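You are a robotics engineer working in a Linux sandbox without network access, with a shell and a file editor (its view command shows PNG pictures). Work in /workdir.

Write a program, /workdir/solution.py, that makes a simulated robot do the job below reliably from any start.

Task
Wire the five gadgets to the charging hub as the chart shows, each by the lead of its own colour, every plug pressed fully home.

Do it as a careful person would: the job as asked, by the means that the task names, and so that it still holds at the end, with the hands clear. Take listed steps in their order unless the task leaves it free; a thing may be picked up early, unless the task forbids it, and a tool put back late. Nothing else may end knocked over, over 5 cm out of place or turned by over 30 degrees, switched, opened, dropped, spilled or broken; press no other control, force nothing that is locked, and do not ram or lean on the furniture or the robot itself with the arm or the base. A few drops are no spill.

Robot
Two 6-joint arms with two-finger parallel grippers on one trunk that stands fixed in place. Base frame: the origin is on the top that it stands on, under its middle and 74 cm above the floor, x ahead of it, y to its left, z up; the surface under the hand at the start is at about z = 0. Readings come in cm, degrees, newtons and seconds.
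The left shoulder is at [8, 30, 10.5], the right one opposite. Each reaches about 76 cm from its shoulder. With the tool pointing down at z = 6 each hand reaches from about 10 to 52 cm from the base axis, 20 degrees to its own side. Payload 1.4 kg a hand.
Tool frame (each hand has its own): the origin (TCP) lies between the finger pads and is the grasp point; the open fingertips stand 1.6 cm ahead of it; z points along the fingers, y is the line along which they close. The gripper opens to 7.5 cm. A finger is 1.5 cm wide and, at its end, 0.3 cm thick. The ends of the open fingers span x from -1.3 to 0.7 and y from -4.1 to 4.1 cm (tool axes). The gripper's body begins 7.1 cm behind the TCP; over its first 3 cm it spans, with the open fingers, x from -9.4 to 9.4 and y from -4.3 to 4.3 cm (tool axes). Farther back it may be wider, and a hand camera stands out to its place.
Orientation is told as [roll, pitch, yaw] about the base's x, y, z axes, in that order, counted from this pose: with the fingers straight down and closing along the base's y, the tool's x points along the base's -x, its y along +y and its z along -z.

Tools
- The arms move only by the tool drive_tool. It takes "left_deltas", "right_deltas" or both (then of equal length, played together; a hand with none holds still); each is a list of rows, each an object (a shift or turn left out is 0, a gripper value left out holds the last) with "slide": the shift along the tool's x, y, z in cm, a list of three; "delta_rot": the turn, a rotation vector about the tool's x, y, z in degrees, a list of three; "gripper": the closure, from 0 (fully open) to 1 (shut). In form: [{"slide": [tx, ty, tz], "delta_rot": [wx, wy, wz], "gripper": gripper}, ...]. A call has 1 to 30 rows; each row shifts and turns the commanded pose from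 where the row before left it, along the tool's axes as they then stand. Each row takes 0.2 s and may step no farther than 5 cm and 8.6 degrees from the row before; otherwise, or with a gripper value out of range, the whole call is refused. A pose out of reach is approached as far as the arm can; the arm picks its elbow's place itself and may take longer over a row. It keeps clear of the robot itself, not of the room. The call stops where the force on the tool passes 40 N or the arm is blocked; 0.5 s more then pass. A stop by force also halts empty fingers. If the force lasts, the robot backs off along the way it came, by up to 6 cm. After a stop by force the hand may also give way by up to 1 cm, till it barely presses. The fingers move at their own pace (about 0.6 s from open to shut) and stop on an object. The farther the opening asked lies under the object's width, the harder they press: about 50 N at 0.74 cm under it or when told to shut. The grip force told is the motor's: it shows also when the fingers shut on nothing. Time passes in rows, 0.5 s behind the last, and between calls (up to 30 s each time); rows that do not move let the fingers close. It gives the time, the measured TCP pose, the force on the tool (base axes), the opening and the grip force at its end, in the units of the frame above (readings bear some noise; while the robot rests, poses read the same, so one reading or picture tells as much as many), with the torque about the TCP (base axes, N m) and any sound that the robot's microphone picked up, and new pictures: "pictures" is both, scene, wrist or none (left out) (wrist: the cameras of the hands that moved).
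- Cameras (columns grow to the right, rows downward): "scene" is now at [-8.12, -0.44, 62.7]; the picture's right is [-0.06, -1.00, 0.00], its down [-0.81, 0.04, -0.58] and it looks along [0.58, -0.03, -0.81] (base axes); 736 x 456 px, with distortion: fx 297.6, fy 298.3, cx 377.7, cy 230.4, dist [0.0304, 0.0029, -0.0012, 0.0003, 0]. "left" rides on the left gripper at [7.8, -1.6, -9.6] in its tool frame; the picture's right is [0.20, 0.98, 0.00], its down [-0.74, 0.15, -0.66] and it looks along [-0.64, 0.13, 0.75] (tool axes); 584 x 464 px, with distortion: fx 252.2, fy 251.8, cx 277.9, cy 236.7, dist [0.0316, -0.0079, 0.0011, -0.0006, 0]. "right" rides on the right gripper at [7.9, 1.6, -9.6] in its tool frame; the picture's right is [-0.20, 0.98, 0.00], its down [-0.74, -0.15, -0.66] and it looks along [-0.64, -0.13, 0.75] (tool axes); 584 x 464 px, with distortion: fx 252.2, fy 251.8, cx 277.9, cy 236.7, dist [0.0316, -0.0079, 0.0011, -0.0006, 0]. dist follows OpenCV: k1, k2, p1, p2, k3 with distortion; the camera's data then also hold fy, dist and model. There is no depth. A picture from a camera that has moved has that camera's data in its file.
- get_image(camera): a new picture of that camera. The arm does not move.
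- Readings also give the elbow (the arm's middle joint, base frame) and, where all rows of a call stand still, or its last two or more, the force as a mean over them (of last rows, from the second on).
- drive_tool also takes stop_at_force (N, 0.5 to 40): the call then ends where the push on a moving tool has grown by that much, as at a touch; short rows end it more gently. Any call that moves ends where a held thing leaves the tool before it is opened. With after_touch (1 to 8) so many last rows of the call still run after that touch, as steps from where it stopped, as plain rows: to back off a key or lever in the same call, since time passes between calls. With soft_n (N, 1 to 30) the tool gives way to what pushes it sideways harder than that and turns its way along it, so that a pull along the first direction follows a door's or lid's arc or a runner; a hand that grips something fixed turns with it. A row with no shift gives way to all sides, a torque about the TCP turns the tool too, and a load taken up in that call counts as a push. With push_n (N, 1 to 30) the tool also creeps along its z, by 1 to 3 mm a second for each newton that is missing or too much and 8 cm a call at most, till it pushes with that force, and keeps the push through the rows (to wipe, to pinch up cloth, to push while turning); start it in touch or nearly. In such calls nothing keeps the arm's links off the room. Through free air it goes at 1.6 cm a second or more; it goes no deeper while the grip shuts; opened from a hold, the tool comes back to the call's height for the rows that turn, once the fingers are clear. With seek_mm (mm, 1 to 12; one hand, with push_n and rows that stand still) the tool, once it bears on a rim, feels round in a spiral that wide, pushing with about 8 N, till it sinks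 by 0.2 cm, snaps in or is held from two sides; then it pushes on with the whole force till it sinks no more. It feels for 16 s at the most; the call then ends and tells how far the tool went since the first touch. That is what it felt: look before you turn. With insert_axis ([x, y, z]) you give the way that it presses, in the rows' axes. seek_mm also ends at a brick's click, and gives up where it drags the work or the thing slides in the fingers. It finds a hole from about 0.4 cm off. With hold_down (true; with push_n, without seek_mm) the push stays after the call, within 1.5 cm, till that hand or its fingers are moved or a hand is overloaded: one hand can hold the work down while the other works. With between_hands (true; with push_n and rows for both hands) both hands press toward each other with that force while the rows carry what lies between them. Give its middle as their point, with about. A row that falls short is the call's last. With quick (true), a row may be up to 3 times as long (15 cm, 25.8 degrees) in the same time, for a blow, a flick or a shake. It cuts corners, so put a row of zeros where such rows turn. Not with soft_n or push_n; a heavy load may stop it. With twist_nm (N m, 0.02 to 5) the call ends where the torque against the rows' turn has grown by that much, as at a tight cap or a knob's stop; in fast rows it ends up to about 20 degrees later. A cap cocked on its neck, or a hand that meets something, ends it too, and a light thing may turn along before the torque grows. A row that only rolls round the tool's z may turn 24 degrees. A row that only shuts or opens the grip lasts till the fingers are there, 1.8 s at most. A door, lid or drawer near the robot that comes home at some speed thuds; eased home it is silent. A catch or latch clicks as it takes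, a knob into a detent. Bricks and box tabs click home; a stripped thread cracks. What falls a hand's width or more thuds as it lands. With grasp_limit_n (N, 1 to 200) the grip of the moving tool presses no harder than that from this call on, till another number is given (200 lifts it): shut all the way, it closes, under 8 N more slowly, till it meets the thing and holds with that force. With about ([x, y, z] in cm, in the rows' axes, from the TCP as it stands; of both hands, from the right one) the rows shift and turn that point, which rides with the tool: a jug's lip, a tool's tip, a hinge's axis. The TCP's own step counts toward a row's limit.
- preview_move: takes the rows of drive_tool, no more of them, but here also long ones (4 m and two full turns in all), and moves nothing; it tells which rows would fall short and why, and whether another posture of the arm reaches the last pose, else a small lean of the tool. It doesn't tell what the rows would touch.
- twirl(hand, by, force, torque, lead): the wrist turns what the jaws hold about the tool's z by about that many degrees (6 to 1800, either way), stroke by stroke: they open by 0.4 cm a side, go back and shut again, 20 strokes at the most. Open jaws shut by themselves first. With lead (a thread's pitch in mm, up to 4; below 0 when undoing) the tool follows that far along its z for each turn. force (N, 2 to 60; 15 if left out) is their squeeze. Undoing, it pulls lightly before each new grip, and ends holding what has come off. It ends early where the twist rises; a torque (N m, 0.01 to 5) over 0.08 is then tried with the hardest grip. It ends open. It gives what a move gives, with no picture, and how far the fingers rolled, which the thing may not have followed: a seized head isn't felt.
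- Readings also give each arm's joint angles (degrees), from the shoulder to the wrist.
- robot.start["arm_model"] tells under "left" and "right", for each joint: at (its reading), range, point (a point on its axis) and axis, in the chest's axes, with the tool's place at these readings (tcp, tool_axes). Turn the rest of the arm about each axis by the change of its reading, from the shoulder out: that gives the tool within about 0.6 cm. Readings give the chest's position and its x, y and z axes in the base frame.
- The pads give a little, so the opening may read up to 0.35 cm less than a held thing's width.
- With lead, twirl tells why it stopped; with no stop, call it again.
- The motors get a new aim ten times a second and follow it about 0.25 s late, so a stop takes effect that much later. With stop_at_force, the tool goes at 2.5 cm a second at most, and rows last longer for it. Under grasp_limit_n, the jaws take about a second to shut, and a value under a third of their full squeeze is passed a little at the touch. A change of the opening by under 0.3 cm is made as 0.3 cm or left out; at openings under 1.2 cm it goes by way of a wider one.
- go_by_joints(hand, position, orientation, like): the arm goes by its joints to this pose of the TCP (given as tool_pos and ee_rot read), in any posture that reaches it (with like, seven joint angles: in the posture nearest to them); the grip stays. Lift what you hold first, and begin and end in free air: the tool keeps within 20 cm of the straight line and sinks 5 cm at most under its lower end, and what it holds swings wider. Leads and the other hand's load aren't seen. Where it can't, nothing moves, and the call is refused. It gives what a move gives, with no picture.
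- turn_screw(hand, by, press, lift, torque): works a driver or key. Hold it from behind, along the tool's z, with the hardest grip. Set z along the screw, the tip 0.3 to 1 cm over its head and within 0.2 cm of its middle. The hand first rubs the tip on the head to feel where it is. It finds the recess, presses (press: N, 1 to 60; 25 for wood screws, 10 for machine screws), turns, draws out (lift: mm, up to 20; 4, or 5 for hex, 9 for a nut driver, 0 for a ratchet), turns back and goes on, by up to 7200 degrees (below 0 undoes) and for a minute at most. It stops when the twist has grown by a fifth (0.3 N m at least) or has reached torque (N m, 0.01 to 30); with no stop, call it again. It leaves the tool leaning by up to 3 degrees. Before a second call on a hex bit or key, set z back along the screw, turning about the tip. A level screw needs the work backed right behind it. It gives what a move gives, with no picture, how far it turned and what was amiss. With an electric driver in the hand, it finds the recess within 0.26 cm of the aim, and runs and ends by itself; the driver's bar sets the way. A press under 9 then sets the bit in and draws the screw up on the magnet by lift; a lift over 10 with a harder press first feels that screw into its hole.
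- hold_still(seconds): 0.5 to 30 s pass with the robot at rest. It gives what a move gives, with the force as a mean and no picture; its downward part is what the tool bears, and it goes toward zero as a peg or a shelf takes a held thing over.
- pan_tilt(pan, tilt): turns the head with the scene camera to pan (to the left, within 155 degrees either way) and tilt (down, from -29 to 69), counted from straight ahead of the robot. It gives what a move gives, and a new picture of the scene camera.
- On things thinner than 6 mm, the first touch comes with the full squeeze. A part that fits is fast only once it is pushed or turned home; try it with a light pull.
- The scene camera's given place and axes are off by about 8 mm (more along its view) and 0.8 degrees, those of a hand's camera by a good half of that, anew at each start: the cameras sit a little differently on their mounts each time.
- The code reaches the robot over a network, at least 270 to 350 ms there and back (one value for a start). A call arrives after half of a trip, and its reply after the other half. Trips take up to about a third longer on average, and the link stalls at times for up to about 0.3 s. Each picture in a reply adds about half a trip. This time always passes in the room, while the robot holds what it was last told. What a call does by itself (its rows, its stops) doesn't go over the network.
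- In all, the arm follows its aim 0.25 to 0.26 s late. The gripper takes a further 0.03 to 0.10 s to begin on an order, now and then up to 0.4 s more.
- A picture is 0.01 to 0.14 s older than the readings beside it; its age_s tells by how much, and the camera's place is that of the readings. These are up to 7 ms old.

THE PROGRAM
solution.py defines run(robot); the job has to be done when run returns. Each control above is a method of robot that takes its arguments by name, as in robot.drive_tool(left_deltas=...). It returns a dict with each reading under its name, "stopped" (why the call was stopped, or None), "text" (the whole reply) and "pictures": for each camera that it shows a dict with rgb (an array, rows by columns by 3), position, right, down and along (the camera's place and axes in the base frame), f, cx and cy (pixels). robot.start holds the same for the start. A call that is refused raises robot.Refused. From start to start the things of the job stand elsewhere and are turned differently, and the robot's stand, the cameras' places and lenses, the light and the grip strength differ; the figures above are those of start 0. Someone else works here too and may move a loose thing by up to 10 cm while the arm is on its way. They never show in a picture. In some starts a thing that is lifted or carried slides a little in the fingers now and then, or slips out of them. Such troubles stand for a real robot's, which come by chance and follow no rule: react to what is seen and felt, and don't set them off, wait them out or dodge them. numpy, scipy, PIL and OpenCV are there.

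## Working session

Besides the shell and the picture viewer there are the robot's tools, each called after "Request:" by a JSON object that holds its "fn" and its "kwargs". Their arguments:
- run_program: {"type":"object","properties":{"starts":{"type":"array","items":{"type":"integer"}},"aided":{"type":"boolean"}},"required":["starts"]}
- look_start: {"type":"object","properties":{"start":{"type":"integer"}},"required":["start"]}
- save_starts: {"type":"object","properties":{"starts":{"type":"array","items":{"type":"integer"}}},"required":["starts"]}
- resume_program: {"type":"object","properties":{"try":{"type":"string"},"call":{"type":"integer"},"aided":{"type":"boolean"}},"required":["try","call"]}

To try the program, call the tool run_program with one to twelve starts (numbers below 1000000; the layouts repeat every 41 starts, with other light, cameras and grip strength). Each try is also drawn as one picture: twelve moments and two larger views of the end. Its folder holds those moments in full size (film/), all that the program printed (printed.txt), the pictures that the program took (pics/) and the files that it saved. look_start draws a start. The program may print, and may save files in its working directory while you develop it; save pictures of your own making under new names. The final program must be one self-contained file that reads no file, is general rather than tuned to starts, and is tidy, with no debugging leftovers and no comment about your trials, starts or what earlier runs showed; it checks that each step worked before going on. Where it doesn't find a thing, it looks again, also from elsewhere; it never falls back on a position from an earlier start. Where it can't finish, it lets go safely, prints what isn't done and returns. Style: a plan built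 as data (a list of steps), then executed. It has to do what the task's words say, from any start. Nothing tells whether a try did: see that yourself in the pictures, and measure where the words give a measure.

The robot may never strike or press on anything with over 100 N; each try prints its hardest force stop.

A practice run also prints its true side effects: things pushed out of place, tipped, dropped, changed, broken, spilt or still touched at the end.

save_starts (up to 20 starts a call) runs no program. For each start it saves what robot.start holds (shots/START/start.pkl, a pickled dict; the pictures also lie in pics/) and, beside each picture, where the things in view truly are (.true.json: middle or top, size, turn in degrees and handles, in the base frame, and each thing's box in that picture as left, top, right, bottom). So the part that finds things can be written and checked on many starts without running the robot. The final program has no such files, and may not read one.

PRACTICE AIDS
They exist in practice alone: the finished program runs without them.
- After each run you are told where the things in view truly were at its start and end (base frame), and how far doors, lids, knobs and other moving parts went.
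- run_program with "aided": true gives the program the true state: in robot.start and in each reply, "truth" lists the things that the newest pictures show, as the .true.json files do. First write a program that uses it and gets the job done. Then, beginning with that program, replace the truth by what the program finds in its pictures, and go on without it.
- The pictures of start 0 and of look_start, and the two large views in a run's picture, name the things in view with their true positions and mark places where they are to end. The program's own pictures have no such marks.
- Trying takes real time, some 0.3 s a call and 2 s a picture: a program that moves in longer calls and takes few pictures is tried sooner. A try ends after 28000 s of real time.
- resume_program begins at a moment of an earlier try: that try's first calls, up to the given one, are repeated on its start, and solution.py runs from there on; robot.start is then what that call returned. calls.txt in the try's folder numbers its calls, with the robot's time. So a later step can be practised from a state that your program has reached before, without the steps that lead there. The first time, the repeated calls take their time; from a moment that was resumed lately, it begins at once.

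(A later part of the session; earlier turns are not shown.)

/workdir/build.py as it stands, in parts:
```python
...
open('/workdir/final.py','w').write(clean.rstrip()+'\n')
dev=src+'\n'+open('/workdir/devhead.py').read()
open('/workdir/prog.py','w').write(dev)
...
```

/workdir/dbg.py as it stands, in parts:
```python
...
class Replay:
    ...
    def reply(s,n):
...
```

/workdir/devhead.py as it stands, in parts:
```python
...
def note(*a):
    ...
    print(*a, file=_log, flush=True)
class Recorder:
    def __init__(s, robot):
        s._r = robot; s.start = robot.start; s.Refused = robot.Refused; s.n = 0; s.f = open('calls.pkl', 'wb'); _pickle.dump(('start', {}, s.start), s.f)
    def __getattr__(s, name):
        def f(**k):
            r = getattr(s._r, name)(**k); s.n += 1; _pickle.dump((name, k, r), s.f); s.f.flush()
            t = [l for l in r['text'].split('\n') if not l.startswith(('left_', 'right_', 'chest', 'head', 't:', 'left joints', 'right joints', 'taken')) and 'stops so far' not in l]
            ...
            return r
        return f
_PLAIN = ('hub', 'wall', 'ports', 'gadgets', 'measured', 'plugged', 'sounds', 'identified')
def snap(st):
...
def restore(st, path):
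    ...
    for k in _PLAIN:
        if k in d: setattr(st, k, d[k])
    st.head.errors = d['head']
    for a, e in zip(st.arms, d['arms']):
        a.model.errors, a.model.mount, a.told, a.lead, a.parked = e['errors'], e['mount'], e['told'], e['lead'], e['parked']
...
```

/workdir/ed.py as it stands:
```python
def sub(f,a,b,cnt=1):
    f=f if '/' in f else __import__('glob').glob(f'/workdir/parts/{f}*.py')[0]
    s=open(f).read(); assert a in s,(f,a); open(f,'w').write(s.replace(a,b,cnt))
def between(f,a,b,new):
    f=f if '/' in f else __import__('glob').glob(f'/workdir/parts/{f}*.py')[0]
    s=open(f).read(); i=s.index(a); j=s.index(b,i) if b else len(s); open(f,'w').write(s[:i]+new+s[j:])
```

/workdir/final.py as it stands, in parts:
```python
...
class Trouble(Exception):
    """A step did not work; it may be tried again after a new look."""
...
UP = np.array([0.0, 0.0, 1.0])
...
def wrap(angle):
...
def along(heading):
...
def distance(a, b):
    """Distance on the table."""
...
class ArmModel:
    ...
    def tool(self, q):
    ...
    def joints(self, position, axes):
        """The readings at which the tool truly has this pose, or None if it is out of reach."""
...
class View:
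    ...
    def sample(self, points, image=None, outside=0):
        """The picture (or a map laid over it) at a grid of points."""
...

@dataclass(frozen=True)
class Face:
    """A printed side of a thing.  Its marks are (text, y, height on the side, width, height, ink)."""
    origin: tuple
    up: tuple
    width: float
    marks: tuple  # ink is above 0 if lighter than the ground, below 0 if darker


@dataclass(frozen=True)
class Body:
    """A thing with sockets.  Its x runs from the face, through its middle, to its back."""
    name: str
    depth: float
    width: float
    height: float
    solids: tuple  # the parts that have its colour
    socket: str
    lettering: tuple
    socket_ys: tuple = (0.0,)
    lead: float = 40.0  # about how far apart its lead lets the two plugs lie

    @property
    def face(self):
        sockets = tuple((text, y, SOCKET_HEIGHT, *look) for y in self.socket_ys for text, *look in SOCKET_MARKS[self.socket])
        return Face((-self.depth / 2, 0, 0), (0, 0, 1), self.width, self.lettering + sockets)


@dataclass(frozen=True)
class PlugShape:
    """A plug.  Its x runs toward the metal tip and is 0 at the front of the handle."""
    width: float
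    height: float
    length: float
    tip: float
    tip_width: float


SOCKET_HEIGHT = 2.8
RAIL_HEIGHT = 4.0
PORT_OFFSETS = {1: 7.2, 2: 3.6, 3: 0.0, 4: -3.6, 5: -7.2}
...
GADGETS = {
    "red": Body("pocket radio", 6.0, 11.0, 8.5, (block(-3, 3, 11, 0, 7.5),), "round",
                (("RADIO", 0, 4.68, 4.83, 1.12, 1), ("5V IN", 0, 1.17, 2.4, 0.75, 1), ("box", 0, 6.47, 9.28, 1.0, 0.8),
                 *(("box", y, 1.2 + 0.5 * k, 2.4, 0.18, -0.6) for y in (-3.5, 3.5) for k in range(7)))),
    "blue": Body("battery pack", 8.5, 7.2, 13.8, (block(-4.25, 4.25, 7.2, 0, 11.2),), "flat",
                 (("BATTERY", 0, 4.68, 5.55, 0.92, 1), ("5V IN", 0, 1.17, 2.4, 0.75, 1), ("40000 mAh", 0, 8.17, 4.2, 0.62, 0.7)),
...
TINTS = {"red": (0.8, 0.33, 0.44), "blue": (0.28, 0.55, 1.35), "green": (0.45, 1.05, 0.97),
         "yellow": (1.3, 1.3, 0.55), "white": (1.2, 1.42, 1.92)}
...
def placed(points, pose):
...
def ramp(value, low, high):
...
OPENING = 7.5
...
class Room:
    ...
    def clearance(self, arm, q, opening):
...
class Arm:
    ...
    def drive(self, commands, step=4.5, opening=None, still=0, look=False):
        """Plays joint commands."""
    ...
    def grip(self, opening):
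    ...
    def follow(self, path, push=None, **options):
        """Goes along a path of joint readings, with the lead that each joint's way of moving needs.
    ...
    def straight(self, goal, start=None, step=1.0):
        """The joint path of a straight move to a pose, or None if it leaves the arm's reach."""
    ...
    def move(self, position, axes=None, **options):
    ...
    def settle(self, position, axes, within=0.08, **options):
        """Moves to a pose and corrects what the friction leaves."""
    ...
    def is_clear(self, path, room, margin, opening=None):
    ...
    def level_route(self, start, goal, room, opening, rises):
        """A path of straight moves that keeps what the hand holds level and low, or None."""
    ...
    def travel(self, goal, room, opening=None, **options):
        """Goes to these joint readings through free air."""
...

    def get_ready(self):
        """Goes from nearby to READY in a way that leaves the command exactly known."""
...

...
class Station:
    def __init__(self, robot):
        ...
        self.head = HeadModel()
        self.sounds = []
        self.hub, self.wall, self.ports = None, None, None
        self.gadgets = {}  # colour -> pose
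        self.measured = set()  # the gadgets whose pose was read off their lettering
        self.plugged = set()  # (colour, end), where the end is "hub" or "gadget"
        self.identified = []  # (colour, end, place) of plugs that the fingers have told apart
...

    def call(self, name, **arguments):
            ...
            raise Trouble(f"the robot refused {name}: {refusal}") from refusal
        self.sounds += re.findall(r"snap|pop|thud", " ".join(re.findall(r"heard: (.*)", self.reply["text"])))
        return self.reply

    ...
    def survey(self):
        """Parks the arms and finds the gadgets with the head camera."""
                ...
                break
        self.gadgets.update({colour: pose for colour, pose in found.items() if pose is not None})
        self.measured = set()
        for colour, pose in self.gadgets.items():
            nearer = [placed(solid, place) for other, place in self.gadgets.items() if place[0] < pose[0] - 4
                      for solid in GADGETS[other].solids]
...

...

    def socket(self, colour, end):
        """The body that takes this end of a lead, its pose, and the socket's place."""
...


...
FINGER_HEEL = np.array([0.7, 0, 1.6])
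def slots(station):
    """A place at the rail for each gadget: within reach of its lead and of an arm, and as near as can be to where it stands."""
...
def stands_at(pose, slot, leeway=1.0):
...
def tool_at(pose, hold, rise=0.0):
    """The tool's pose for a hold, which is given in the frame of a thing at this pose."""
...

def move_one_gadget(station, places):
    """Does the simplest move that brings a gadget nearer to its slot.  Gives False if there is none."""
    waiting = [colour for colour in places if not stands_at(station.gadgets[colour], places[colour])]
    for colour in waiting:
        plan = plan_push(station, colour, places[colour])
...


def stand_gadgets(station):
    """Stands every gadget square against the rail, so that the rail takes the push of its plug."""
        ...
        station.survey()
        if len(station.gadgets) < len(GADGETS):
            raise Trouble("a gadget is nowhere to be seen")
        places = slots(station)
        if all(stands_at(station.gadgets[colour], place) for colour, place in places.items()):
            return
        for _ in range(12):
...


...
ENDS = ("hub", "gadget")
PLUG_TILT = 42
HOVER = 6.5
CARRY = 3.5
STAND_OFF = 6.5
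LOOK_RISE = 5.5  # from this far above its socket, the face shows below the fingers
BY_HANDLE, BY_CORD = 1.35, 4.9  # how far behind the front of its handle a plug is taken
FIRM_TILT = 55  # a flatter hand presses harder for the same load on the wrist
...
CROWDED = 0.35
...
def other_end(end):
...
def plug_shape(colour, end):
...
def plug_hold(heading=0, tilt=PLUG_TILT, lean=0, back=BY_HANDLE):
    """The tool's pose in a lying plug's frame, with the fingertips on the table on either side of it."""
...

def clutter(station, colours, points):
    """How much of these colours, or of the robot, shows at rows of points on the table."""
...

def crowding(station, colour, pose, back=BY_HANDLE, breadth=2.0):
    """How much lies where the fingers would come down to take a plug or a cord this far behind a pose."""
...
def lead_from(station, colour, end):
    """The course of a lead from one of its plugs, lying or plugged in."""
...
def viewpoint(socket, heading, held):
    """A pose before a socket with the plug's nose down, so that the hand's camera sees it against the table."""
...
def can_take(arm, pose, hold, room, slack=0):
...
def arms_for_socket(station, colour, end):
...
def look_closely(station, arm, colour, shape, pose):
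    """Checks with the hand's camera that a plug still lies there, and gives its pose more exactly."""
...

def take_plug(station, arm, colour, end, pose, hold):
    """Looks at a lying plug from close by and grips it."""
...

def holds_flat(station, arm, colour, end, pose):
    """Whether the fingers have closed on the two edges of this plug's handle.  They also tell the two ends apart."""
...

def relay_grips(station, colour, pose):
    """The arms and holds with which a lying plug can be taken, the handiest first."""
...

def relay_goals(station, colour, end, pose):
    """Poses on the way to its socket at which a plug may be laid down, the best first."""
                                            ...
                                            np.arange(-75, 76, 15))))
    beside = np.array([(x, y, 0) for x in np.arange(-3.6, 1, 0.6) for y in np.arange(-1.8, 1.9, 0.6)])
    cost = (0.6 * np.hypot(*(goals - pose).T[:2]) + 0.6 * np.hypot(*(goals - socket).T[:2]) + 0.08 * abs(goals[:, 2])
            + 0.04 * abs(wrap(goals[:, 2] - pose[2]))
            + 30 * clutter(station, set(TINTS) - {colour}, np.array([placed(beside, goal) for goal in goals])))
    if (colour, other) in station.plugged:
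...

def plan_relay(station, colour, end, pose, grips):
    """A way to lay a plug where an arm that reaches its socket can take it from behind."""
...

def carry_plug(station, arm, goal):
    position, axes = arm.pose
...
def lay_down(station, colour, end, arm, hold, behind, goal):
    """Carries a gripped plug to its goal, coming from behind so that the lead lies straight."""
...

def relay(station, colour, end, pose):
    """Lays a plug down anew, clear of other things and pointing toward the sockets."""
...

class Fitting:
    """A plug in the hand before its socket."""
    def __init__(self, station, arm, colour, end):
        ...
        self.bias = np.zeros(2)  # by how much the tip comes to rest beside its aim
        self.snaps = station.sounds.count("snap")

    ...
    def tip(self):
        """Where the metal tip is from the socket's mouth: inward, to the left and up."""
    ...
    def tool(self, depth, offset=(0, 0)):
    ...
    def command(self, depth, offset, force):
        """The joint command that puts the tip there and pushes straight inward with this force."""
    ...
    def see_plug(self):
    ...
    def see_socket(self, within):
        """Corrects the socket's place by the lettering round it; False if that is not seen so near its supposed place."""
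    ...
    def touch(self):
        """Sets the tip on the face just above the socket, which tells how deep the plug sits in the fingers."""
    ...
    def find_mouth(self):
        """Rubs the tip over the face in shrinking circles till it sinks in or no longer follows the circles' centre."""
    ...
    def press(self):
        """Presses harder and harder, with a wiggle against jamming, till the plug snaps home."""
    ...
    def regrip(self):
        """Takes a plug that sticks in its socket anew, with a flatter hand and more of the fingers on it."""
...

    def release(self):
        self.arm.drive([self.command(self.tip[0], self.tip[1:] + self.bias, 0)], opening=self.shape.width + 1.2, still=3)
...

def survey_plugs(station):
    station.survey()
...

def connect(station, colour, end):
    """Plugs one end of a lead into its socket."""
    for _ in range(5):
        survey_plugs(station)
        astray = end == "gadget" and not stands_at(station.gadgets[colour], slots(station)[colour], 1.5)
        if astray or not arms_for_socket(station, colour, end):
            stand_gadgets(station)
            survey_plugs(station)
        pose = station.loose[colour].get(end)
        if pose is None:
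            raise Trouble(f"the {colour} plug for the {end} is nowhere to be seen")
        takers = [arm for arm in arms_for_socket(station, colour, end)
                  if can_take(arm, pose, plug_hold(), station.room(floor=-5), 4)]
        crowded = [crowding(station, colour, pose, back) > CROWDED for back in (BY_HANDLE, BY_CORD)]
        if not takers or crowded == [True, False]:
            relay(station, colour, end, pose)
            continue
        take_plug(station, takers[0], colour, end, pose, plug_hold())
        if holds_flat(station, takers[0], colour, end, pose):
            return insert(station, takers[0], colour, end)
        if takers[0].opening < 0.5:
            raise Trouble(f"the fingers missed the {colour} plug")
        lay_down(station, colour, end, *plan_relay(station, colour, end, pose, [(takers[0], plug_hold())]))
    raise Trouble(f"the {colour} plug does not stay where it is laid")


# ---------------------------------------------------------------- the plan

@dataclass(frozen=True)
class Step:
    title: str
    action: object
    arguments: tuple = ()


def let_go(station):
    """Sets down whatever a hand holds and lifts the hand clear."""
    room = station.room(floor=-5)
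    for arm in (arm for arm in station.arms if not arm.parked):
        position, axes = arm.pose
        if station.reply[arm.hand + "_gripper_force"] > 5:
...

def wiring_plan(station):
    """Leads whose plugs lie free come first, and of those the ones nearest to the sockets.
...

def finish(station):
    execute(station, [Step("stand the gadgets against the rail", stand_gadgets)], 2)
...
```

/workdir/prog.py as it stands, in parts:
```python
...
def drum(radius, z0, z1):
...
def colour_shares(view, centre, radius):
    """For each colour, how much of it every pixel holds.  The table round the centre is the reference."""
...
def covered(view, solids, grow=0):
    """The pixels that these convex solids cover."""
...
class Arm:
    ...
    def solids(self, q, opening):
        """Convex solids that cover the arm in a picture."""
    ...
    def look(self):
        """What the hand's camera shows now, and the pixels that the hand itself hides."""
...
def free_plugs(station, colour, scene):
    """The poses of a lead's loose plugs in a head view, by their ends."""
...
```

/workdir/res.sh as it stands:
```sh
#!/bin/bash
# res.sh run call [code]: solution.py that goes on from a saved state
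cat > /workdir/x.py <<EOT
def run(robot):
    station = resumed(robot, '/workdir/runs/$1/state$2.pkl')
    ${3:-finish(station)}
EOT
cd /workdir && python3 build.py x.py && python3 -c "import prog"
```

View /workdir/v/a.png

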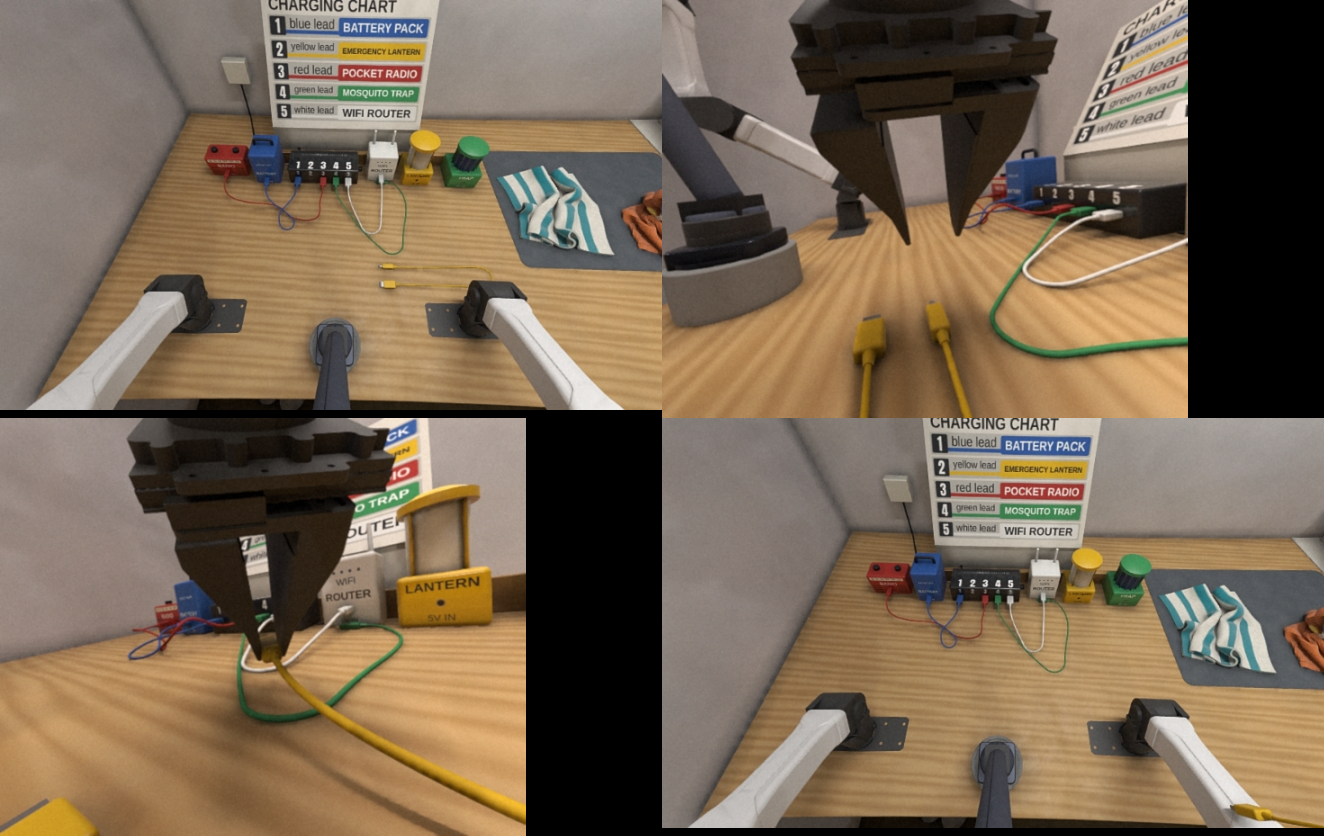

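```bash
cd /workdir && cat > e2.py <<'EOF'
from ed import *
between('p8','def clutter(','def crowding','''def clutter(station, colour, poses):
    """How much of other things, or of the robot, shows round a plug of this colour at each of these poses."""
    view, hidden, shares = station.scene
    things = np.max([hidden.astype(np.float32), *(shares[name + " cord"] for name in TINTS if name != colour)], 0)
    beside = np.array([(x, y, 0.3) for x in np.arange(-3.6, 1, 0.6) for y in np.arange(-1.8, 1.9, 0.6)])
    return ramp(view.sample(np.array([placed(beside, pose) for pose in poses]), things, outside=1).max(-1), 0.3, 0.7)


''')
sub('p8','BY_HANDLE, BY_CORD = 1.35, 4.9  # how far behind the front of its handle a plug is taken','BY_HANDLE = 1.35  # how far behind the front of its handle a plug is taken')
between('p8','def take_plug(','def holds_flat','''def pinch(arm, pose, hold, width):
    """Sets the fingertips on the table on either side of something so wide and shuts them."""
    arm.settle(*tool_at(pose, hold, 1.6), within=0.12, step=2.0)
    arm.move(*tool_at(pose, hold, -0.25), push=(0 * UP, FINGER_HEEL), step=0.7)
    if abs(hold[1][2, 1]) > 0.05:  # a leaning hand stands on one finger and has to sink as it closes
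        arm.move(*tool_at(pose, hold, -0.6), push=(0 * UP, FINGER_HEEL), opening=width + 0.4, still=3)
    note("down", arm.pose[0] - tool_at(pose, hold)[0], arm.force)  #DEV
    arm.grip(0)
    note("width", arm.opening, width)  #DEV


def take_plug(station, arm, colour, end, pose, hold):
    """Looks at a lying plug from close by and grips it."""
    shape = plug_shape(colour, end)
    arm.travel(arm.model.joints(*tool_at(pose, hold, HOVER)), station.room(), opening=shape.width + 1.5, look=True)
    pinch(arm, look_closely(station, arm, colour, shape, pose), hold, shape.width)
    if arm.opening < 0.6:
        raise Trouble(f"the fingers missed the {colour} plug")


''')
between('p8','def relay_grips(','def relay_goals','''def grips(station, pose, back, leans):
    """The arms and holds with which a plug or a cord can be taken, the handiest first."""
    room = station.room(floor=-5)
    for lean, tilt, heading, arm in itertools.product(leans, (PLUG_TILT, 20, 0), (0, 180), station.arms):
        hold = plug_hold(heading, tilt, lean, back)
        if can_take(arm, pose, hold, room, 3):
            yield arm, hold


''')
sub('p8','''    beside = np.array([(x, y, 0) for x in np.arange(-3.6, 1, 0.6) for y in np.arange(-1.8, 1.9, 0.6)])
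    cost = (0.6''','''    cost = (0.6''')
sub('p8','''            + 0.04 * abs(wrap(goals[:, 2] - pose[2]))
            + 30 * clutter(station, set(TINTS) - {colour}, np.array([placed(beside, goal) for goal in goals])))''','''            + 0.04 * abs(wrap(goals[:, 2] - pose[2])) + 30 * clutter(station, colour, goals))''')
between('p8','def plan_relay(','def carry_plug','''def plan_relay(station, colour, end, pose, holds):
    """A way to lay a plug where an arm that reaches its socket can take it from behind, or None."""
    room, takers = station.room(floor=-5), arms_for_socket(station, colour, end)
    for goal in relay_goals(station, colour, end, pose)[:1500] if holds else ():
        sprung = goal + [0, 0, 0.3 * wrap(pose[2] - goal[2])]  # the springy lead turns its plug part of the way back
        behind = goal - 5 * along(goal[2])
        if any(can_take(arm, sprung, plug_hold(), room, 18) for arm in takers):
            for arm, hold in holds:
                if can_take(arm, goal, hold, room) and can_take(arm, behind, hold, room):
                    if arm.level_route(tool_at(pose, hold, CARRY), tool_at(behind, hold, 2), room, 2.0, (0,)):
                        return arm, hold, behind, goal
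    return None


''')
between('p8','def relay(','class Fitting','''def relay(station, colour, end, pose, leans):
    """Lays a plug down anew, clear of other things and pointing toward the sockets.  Gives False if no arm can."""
    plan = plan_relay(station, colour, end, pose, list(itertools.islice(grips(station, pose, BY_HANDLE, leans), 8)))
    if plan:
        note("RELAY", colour, end, pose, plan[3], plan[0].hand, plan[1][0], plan[1][1][:, 2])  #DEV
        take_plug(station, plan[0], colour, end, pose, plan[1])
        lay_down(station, colour, end, *plan)
    return bool(plan)


def pulls(station, colour, end, pose, spot):
    """Shifts of a spot on the cord that would bring the plug at this pose into the open, the best first."""
    shifts = np.array([length * along(heading) for length in (6, 10, 14) for heading in range(0, 360, 20)])
    if (colour, other_end(end)) in station.plugged:
        anchor = station.socket(colour, other_end(end))[2]
        slack = max(0.8 * GADGETS[colour].lead - distance(spot, pose), distance(spot, anchor))
        shifts = shifts[np.hypot(*(spot + shifts - anchor).T[:2]) < slack]
    places = pose + shifts
    cost = (np.maximum(abs(places[:, 0] - station.hub[0] + 18) - 4, 0) + 0.25 * abs(places[:, 1] - station.socket(colour, end)[2][1])
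            + 1.5 * np.maximum(shifts @ along(spot[2]) + 3, 0) + 10 * clutter(station, colour, places))
    return shifts[np.argsort(cost)][:8]


def tug(station, colour, end):
    """Draws a plug that cannot be seen or gripped into the open by its cord.  Gives False if no arm can."""
    other, room = other_end(end), station.room(floor=-5)
    if end in station.loose[colour]:
        cord, pose = lead_from(station, colour, end) + [0, 0, 180], station.loose[colour][end]
    elif other in station.loose[colour] or (colour, other) in station.plugged:
        cord = lead_from(station, colour, other)[:5:-1]
        pose = cord[0] + 6 * along(cord[0][2]) if len(cord) else None
    else:
        return False
    for spot in (spot for spot in cord[2:22] if crowding(station, colour, spot, 0, 0.6) < CROWDED):
        holds = list(grips(station, spot, 0, (0,)))[::-1]
        for shift, (arm, hold) in itertools.product(pulls(station, colour, end, pose, spot) if holds else (), holds):
            path = arm.straight(tool_at(spot + shift, hold, 1.2), tool_at(spot, hold, 1.2))
            if arm.is_clear(path, room, 0.2, 1.0) and can_take(arm, spot + shift, hold, room):
                note("TUG", colour, end, pose, spot, shift, arm.hand, hold[1][:, 2])  #DEV
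                arm.travel(arm.model.joints(*tool_at(spot, hold, HOVER)), station.room(), opening=2.0)
                pinch(arm, spot, hold, 0.4)
                arm.follow(path + arm.straight(tool_at(spot + shift, hold, 0.2), tool_at(spot + shift, hold, 1.2)), step=1.0)
                arm.grip(2.0)
                arm.move(*tool_at(spot + shift, hold, HOVER), step=2.0)
                return True
    return False


''')
between('p8','    def release(self):','def survey_plugs','''    def withdraw(self):
        self.arm.drive([self.command(0, self.tip[1:], -12 if self.tip[0] > 0.2 else 0), self.command(-2, np.zeros(2), 0)], step=1.5)
        self.arm.move(*self.tool(-STAND_OFF), step=1.5)

    def release(self):
        self.arm.drive([self.command(self.tip[0], self.tip[1:] + self.bias, 0)], opening=self.shape.width + 1.2, still=3)
        position, axes = self.arm.pose
        lifted = position + 3 * UP - 0.5 * along(self.heading), axes
        self.arm.follow(self.arm.straight(lifted) + self.arm.straight((position + 7 * UP - 4 * along(self.heading), axes), lifted),
                        step=1.5)


def insert(station, arm, colour, end):
    fitting = Fitting(station, arm, colour, end)
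    carry_plug(station, arm, fitting.lookout)
    if not fitting.see_socket(1.4):
        raise Trouble(f"the {fitting.body.name} is no longer where it was")
    arm.move(*viewpoint(fitting.socket, fitting.heading, fitting.held), step=2.0, look=True)
    fitting.see_plug()
    with contextlib.suppress(Trouble):
        fitting.touch()
        fitting.find_mouth()
        fitting.press()
        if not fitting.snapped and fitting.tip[0] > 0.2:
            fitting.regrip()
            fitting.press()
    if not fitting.snapped:
        fitting.withdraw()
        raise Trouble(f"the {colour} plug does not go into the {fitting.body.name}")
    station.plugged.append((colour, end))
    fitting.release()


def press_again(station, colour, end):
    """Takes a plug in its socket once more and presses it.  Gives False if it is not there."""
    station.survey()
    for arm in arms_for_socket(station, colour, end)[:1]:
        fitting = Fitting(station, arm, colour, end)
        arm.travel(arm.model.joints(*fitting.lookout), station.room(), opening=fitting.shape.width + 1.2, look=True)
        fitting.see_socket(1.4)
        for rise in (2.5, 0):
            arm.settle(*fitting.tool(fitting.shape.tip - 0.4, (0, rise)), within=0.12, step=1.5)
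        arm.grip(0)
        note("AGAIN", colour, end, arm.opening)  #DEV
        there = arm.opening > 0.8
        if there:
            with contextlib.suppress(Trouble):
                fitting.press()
        fitting.release()
        return there
    return True


''')
sub('p8','''    @property
    def snapped(self):
        return self.station.sounds.count("snap") > self.snaps
''','''    @property
    def snapped(self):
        return self.station.plugs_home > self.home_before

    @property
    def lookout(self):
        return self.tool(self.shape.tip - STAND_OFF, (0, LOOK_RISE))
''')
sub('p8','self.snaps = station.sounds.count("snap")','self.snaps_before = station.snaps')
sub('p8','self.station.plugs_home > self.home_before','self.station.snaps > self.snaps_before')
between('p8','def connect(',None,'''def connect(station, colour, end):
    """Plugs one end of a lead into its socket; if need be, the plug is first laid where it can be taken from behind."""
    tugs = 0
    for _ in range(6):
        survey_plugs(station)
        astray = end == "gadget" and not stands_at(station.gadgets[colour], slots(station)[colour], 1.5)
        if astray or not arms_for_socket(station, colour, end):
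            with contextlib.suppress(Trouble):
                stand_gadgets(station)
            let_go(station)
            survey_plugs(station)
        pose, arms = station.loose[colour].get(end), arms_for_socket(station, colour, end)
        if not arms:
            raise Trouble(f"no arm gets at the {end}'s socket for the {colour} lead")
        if pose is not None: note("crowding", round(float(crowding(station, colour, pose)), 2))  #DEV
        if (pose is None or crowding(station, colour, pose) > CROWDED and tugs < 2) and tug(station, colour, end):
            tugs += 1
            continue
        if pose is None:
            raise Trouble(f"the {colour} plug for the {end} is nowhere to be seen")
        arm = next((arm for arm in arms if can_take(arm, pose, plug_hold(), station.room(floor=-5), 4)), None)
        if arm is None:
            if relay(station, colour, end, pose, (0, 9, -9)) or tug(station, colour, end) or relay(station, colour, end, pose, (17, -17)):
                continue
            raise Trouble(f"no hand can get at the {colour} plug")
        note("TAKE", colour, end, pose, arm.hand)  #DEV
        take_plug(station, arm, colour, end, pose, plug_hold())
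        if holds_flat(station, arm, colour, end, pose):
            return insert(station, arm, colour, end)
        plan = plan_relay(station, colour, end, pose, [(arm, plug_hold())])
        if not plan:
            break
        lay_down(station, colour, end, *plan)
    raise Trouble(f"the {colour} plug does not lie as it should")


def check_plugs(station):
    """Every plug that goes home snaps and every one that comes loose pops: as many as were plugged in must be home."""
    for plug in station.plugged[::-1]:
        if station.snaps - station.pops < len(station.plugged) and not press_again(station, *plug):
            station.plugged.remove(plug)
    if station.snaps - station.pops < len(station.plugged):
        raise Trouble("a plug was heard to come loose and has not snapped back")
''')
# station
sub('p6','        self.sounds = []\n','        self.snaps, self.pops = 0, 0  # how often a plug was heard to go home and to come loose\n')
sub('p6','self.plugged = set()  #','self.plugged = []  #')
sub('p6','''        self.sounds += re.findall(r"snap|pop|thud", " ".join(re.findall(r"heard: (.*)", self.reply["text"])))
''','''        heard = " ".join(re.findall(r"heard: (.*)", self.reply["text"]))
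        self.snaps, self.pops = self.snaps + heard.count("snap"), self.pops + heard.count("pop")
''')
# let_go moves before the plugs part
between('p9','def let_go(','def wiring_plan','')
sub('p6','''    def socket(self, colour, end):''','''    def let_go(self):
        """Sets down whatever a hand holds and lifts the hand clear."""
        for arm in self.arms:
            if not arm.parked and self.hub is not None:
                with contextlib.suppress(Trouble):
                    arm.let_go(self.room(floor=-5))

    def socket(self, colour, end):''')
sub('p8','            let_go(station)\n','            station.let_go()\n')
sub('p5','''    def get_ready(self):''','''    def let_go(self, room):
        position, axes = self.pose
        if self.station.reply[self.hand + "_gripper_force"] > 5:
            with contextlib.suppress(Trouble):
                self.move(position * [1, 1, 0] + self.rest_height * UP, axes, step=1.0)
        self.grip(min(self.opening + 1.6, OPENING))
        position, axes = self.pose
        margin = min(0, room.clearance(self, self.q, self.opening)) - 0.1
        for shift in (7 * UP, -9 * axes[:, 2], 2 * UP - 6 * along(0)):
            path = self.straight((position + shift, axes))
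            if self.is_clear(path, room, margin):
                with contextlib.suppress(Trouble):
                    return self.follow(path, step=2.0)

    def get_ready(self):''')
sub('p7','''    waiting = [colour for colour in places if not stands_at(station.gadgets[colour], places[colour])]
''','''    waiting = astray(station, places)
''')
sub('p7','''def move_one_gadget(''','''def astray(station, places):
    return [colour for colour, place in places.items()
            if (colour, "gadget") not in station.plugged and not stands_at(station.gadgets[colour], place)]


def move_one_gadget(''')
sub('p7','''        if all(stands_at(station.gadgets[colour], place) for colour, place in places.items()):
''','''        if not astray(station, places):
''')
sub('p8','        astray = end == "gadget"','        moved = end == "gadget"')
sub('p8','if astray or not arms','if moved or not arms')
between('p9','@dataclass',None,'''@dataclass(frozen=True)
class Step:
    title: str
    action: object
    arguments: tuple = ()


PREPARATION = [Step("fold the arms out of the way", Station.fold_arms),
               Step("find the hub", Station.find_hub),
               Step("read the chart", Station.read_chart),
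               Step("calibrate the arms", Station.calibrate),
               Step("find the gadgets and the leads", survey_plugs)]
ROUNDS = 3
TRIES = 2


def wiring_plan(station):
    """The steps that are still to do.  Leads whose plugs lie free come first, and of those the ones nearest to the sockets.

    Each lead is a springy hairpin.  Taking the plug on the sockets' side first opens it; the other would flip it over.
    """
    def rank(colour):
        poses = station.loose[colour].values()
        return (sum(crowding(station, colour, pose) > CROWDED for pose in poses) + 2 - len(poses),
                -max((pose[0] for pose in poses), default=0))

    plan = []
    for colour in sorted(GADGETS, key=rank):
        poses = station.loose[colour]
        for end in sorted(ENDS, key=lambda end: -poses[end][0] if len(poses) == 2 else end == "hub"):
            if (colour, end) not in station.plugged:
                target = f"port {station.ports[colour]}" if end == "hub" else f"the {GADGETS[colour].name}"
                plan.append(Step(f"plug the {colour} lead into {target}", connect, (colour, end)))
    return plan


def works(station, step):
    """Runs a step.  After trouble the hands let go and it is tried again."""
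    for _ in range(TRIES):
        try:
            note("STEP", step.title)  #DEV
            step.action(station, *step.arguments)
            return True
        except Trouble as trouble:
            print(f"Could not {step.title}: {trouble}.")
            note("TROUBLE", trouble)  #DEV
            station.let_go()
    return False


def wire(station):
    """Plans and runs the wiring, and anew for what is left.  Gives the steps that stay undone."""
    closing = [Step("check that every plug is home", check_plugs), Step("take the hands clear", survey_plugs)]
    for _ in range(ROUNDS):
        plan = [Step("stand the gadgets against the rail", stand_gadgets), *wiring_plan(station), *closing]
        failed = [step for step in plan if not works(station, step)]
        undone = wiring_plan(station) + [step for step in failed if step in closing]
        if not undone:
            break
    return undone


def run(robot):
    station = Station(robot)
    if all(works(station, step) for step in PREPARATION):
        undone = [step.title for step in wire(station)]
    else:
        undone = ["wire the gadgets"]
    print("Not done: " + "; ".join(undone) if undone else "All five gadgets are wired to the hub.")
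''')
sub('/workdir/devhead.py',"'plugged', 'sounds', 'identified')","'plugged', 'snaps', 'pops', 'identified')")
sub('/workdir/devhead.py',"    st.head.errors = d['head']\n","    st.head.errors = d['head']; st.plugged = list(st.plugged)\n")
sub('/workdir/res.sh','finish(station)','survey_plugs(station); print(wire(station))')
sub('p6','''        self.gadgets.update({colour: pose for colour, pose in found.items() if pose is not None})
''','''        self.gadgets.update({colour: pose for colour, pose in found.items() if pose is not None})
        if len(self.gadgets) < len(GADGETS):
            raise Trouble("a gadget is nowhere to be seen")
''')
sub('p7','''        if len(station.gadgets) < len(GADGETS):
            raise Trouble("a gadget is nowhere to be seen")
''','')
sub('/workdir/devhead.py',"class Recorder:",'''_init = Trouble.__init__
def _told(s, *a): note('  raise', *a); _init(s, *a)
Trouble.__init__ = _told
class Recorder:''')
EOF
python3 e2.py && python3 build.py dev && python3 -c "import prog" && grep -n "BY_CORD\|sounds\|relay_grips\|FINGER_END\|slide_plug" parts/*.py; python3 -m pyflakes final.py 2>&1 | head
```

```text
parts/p7_gadgets.py:14:FINGER_END = np.array([-0.3, 0, 1.6])
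python3.13: No module named pyflakes
```

```bash
cd /workdir && sed -i '/^FINGER_END = /d' parts/p7_gadgets.py && python3 build.py dev && cat fake.py | head -40; cat > t_tug.py <<'EOF'
from dbg import *
import prog,time
prog.note=lambda *a: print(*a) if not str(a[0]).startswith(('  ','l','r')) else None
def station(run,n):
    R=Replay(run); st,_,view,_=R.look(n)
    hid=covered(view,[drum(4.5,0,25),*(s for a in st.arms for s in a.solids(a.q,a.opening))],1)
    st.scene=view,hid,colour_shares(view,st.hub-[15,0,0],25)
    st.loose={c:free_plugs(st,c,st.scene) for c in GADGETS}
    return st
if __name__=='__main__':
  for m in ('travel','settle','move','grip','follow'): setattr(Arm,m,lambda *a,**k:None)
  for run,n in (('018_start0',87),('018_start0',301),('019_start0',549)):
    st=station(run,n)
    print([s.title for s in wiring_plan(st)])
    for c in GADGETS:
        for e in ENDS:
            if (c,e) not in st.plugged:
                t=time.time(); r=tug(st,c,e); print('   ',c,e,r,round(time.time()-t,1))
EOF
python3 t_tug.py | cut -c1-200
```

```text
"dry run: perfect kinematic robot, head pictures from a logged start"
import sys,pickle,numpy as np,prog,time
from prog import *
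from ds import *
class Fake:
    class Refused(Exception): pass
    def __init__(s,L):
        s.start=L[0]['r']; s.S=scenes(L); s.r=dict(s.start); s.pose={h:read_pose(s.r,h) for h in SIDE}; s.q={h:read_joints(s.r,h) for h in SIDE}; s.t=0
    def pan_tilt(s,pan,tilt): s.t+=1; return dict(s.r,text='',stopped=None,pictures={'scene':s.S[0] if tilt<40 else s.S[-1]},t=s.t)
    def drive_tool(s,pictures='none',**k):
        for h in SIDE:
            for row in k.get(h+'_deltas',[]):
                p,R=s.pose[h]; sl=np.array(row.get('slide',[0,0,0.])); dr=row.get('delta_rot',[0,0,0.]); assert np.linalg.norm(sl)<5 and np.linalg.norm(dr)<8.6,row
                s.pose[h]=p,R=p+R@sl,R@turn(dr); s.t+=.2
                s.q[h]=least_squares(lambda q:np.r_[forward(h,q)[0]-p,turn_vector(forward(h,q)[1].T@R),(q-s.q[h])*.003],s.q[h],max_nfev=8).x
                if 'gripper' in row: s.r[h+'_width']=7.5*(1-row['gripper'])
            q=s.q[h]; g=SIDE[h]; s.r[h+'_joint angles']=[-g*q[0],q[1],0,q[2],q[3],90-g*q[4],-g*q[5]]
        s.t+=.9
        return dict(s.r,text='',stopped=None,pictures={h:s.start['pictures'][h] for h in SIDE} if pictures!='none' else {},t=round(s.t,1))
if __name__=='__main__':
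    for st in map(int,sys.argv[1:]):
        t=time.process_time(); f=Fake(load(logs()[st])); run(Recorder(f)); print(st,f.t,time.process_time()-t,f.q)
['plug the green lead into the mosquito trap', 'plug the green lead into port 4', 'plug the blue lead into the battery pack', 'plug the blue lead into port 1', 'plug the white lead into the wifi route
TUG red hub [19.36 41.34 93.26] [ 19.44  36.15 447.26] [ 5.   -8.66  0.  ] left [ 0.  0. -1.]
down [-34.28  -5.85  73.68] [ 0.5 -1.1 -0.2]
width 6.51 0.4
    red hub True 0.0
TUG red gadget [23.97 41.39 88.49] [ 23.77  36.19 448.49] [ 1.74 -9.85  0.  ] left [ 0.  0. -1.]
down [-38.6   -5.89  73.68] [ 0.5 -1.1 -0.2]
width 6.51 0.4
    red gadget True 0.0
TUG blue hub [29.72 35.86 82.48] [ 28.83  30.74 436.48] [  7.   -12.12   0.  ] left [ 0.  0. -1.]
down [-43.68  -0.44  73.68] [ 0.5 -1.1 -0.2]
width 6.51 0.4
    blue hub True 0.0
TUG blue gadget [34.09 34.99 79.63] [ 33.15  29.88 439.63] [  2.43 -13.79   0.  ] left [ 0.  0. -1.]
down [-48.     0.43  73.68] [ 0.5 -1.1 -0.2]
width 6.51 0.4
    blue gadget True 0.0
TUG white hub [21.09  1.12 96.14] [ 21.44  -4.06 450.14] [ 9.4  -3.42  0.  ] right [ 0.  0. -1.]
down [-35.15 -24.83  73.72] [-0.4 -1.   0. ]
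width 6.19 0.4
    white hub True 0.1
TUG white gadget [25.43  1.28 99.62] [ 25.92  -3.87 453.62] [  7.   -12.12   0.  ] right [ 0.  0. -1.]
down [-39.64 -25.02  73.72] [-0.4 -1.   0. ]
width 6.19 0.4
    white gadget True 0.0
TUG yellow hub [ 13.09 -11.32  86.91] [ 13.32 -16.47 452.91] [10.72 -9.    0.  ] left [-0.67  0.   -0.74]
down [-28.09  45.52  73.62] [ 0.5 -1.1 -0.2]
width 6.51 0.4
    yellow hub True 0.0
TUG yellow gadget [ 17.64 -11.27  90.24] [ 17.66 -16.47 450.24] [10.72 -9.    0.  ] right [ 0.  0. -1.]
down [-31.38 -12.42  73.72] [-0.4 -1.   0. ]
width 6.19 0.4
    yellow gadget True 0.0
TUG green hub [ 36.87 -12.64 102.27] [ 37.94 -17.73 456.27] [-4.6  -3.86  0.  ] right [ 0.  0. -1.]
down [-51.66 -11.16  73.72] [-0.4 -1.   0. ]
width 6.19 0.4
    green hub True 0.0
TUG green gadget [ 41.24 -11.71 102.14] [ 38.43 -25.08 426.14] [-10.72  -9.     0.  ] right [ 0.67  0.   -0.74]
down [-51.62  -2.67  73.67] [-0.4 -1.   0. ]
width 6.19 0.4
    green gadget True 0.1
['plug the yellow lead into the emergency lantern', 'plug the yellow lead into port 2', 'plug the green lead into the mosquito trap']
    yellow hub False 0.0
    yellow gadget False 0.0
TUG green gadget [ 48.07 -10.26 414.  ] [ 39.97 -18.75 372.  ] [-7.   12.12  0.  ] right [ 0.67  0.   -0.74]
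down [-52.4   -9.9   73.59] [-0.5 -0.7  0.5]
width 1.09 0.4
    green gadget True 0.1
['plug the blue lead into the battery pack', 'plug the blue lead into port 1', 'plug the white lead into the wifi router', 'plug the white lead into port 5', 'plug the red lead into the pocket radio',
TUG red hub [19.37 41.34 93.55] [ 19.49  36.15 447.55] [ 5.   -8.66  0.  ] left [ 0.  0. -1.]
down [-34.54  -5.61  73.67] [ 0.5 -0.3  0.3]
width 2.92 0.4
    red hub True 0.0
TUG red gadget [23.96 41.39 87.86] [ 23.93  36.2  447.86] [ 1.74 -9.85  0.  ] left [ 0.  0. -1.]
down [-38.98  -5.66  73.67] [ 0.5 -0.3  0.3]
width 2.92 0.4
    red gadget True 0.0
TUG blue hub [29.74 35.87 81.49] [ 28.93  30.74 435.49] [  7.   -12.12   0.  ] left [ 0.  0. -1.]
down [-43.99  -0.2   73.67] [ 0.5 -0.3  0.3]
width 2.92 0.4
    blue hub True 0.0
TUG blue gadget [34.08 34.98 78.7 ] [ 33.17  29.87 438.7 ] [  2.43 -13.79   0.  ] left [ 0.  0. -1.]
down [-48.22   0.66  73.67] [ 0.5 -0.3  0.3]
width 2.92 0.4
    blue gadget True 0.0
TUG white hub [21.04  1.13 97.93] [ 21.38  -4.03 451.93] [10.72 -9.    0.  ] right [ 0.  0. -1.]
down [-34.98 -24.89  73.8 ] [ 0.7 -0.5  0.4]
width 2.6 0.4
    white hub True 0.0
TUG white gadget [25.4   1.28 98.17] [ 25.93  -3.88 452.17] [  7.   -12.12   0.  ] right [ 0.  0. -1.]
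down [-39.54 -25.04  73.8 ] [ 0.7 -0.5  0.4]
width 2.6 0.4
    white gadget True 0.0
    yellow hub False 0.0
TUG yellow gadget [ 12.86 -11.35  90.23] [ 13.22 -16.49 450.23] [ 7.66 -6.43  0.  ] left [-0.67  0.   -0.74]
down [-28.26  45.77  73.61] [ 0.5 -0.3  0.3]
width 2.92 0.4
    yellow gadget True 0.0
```

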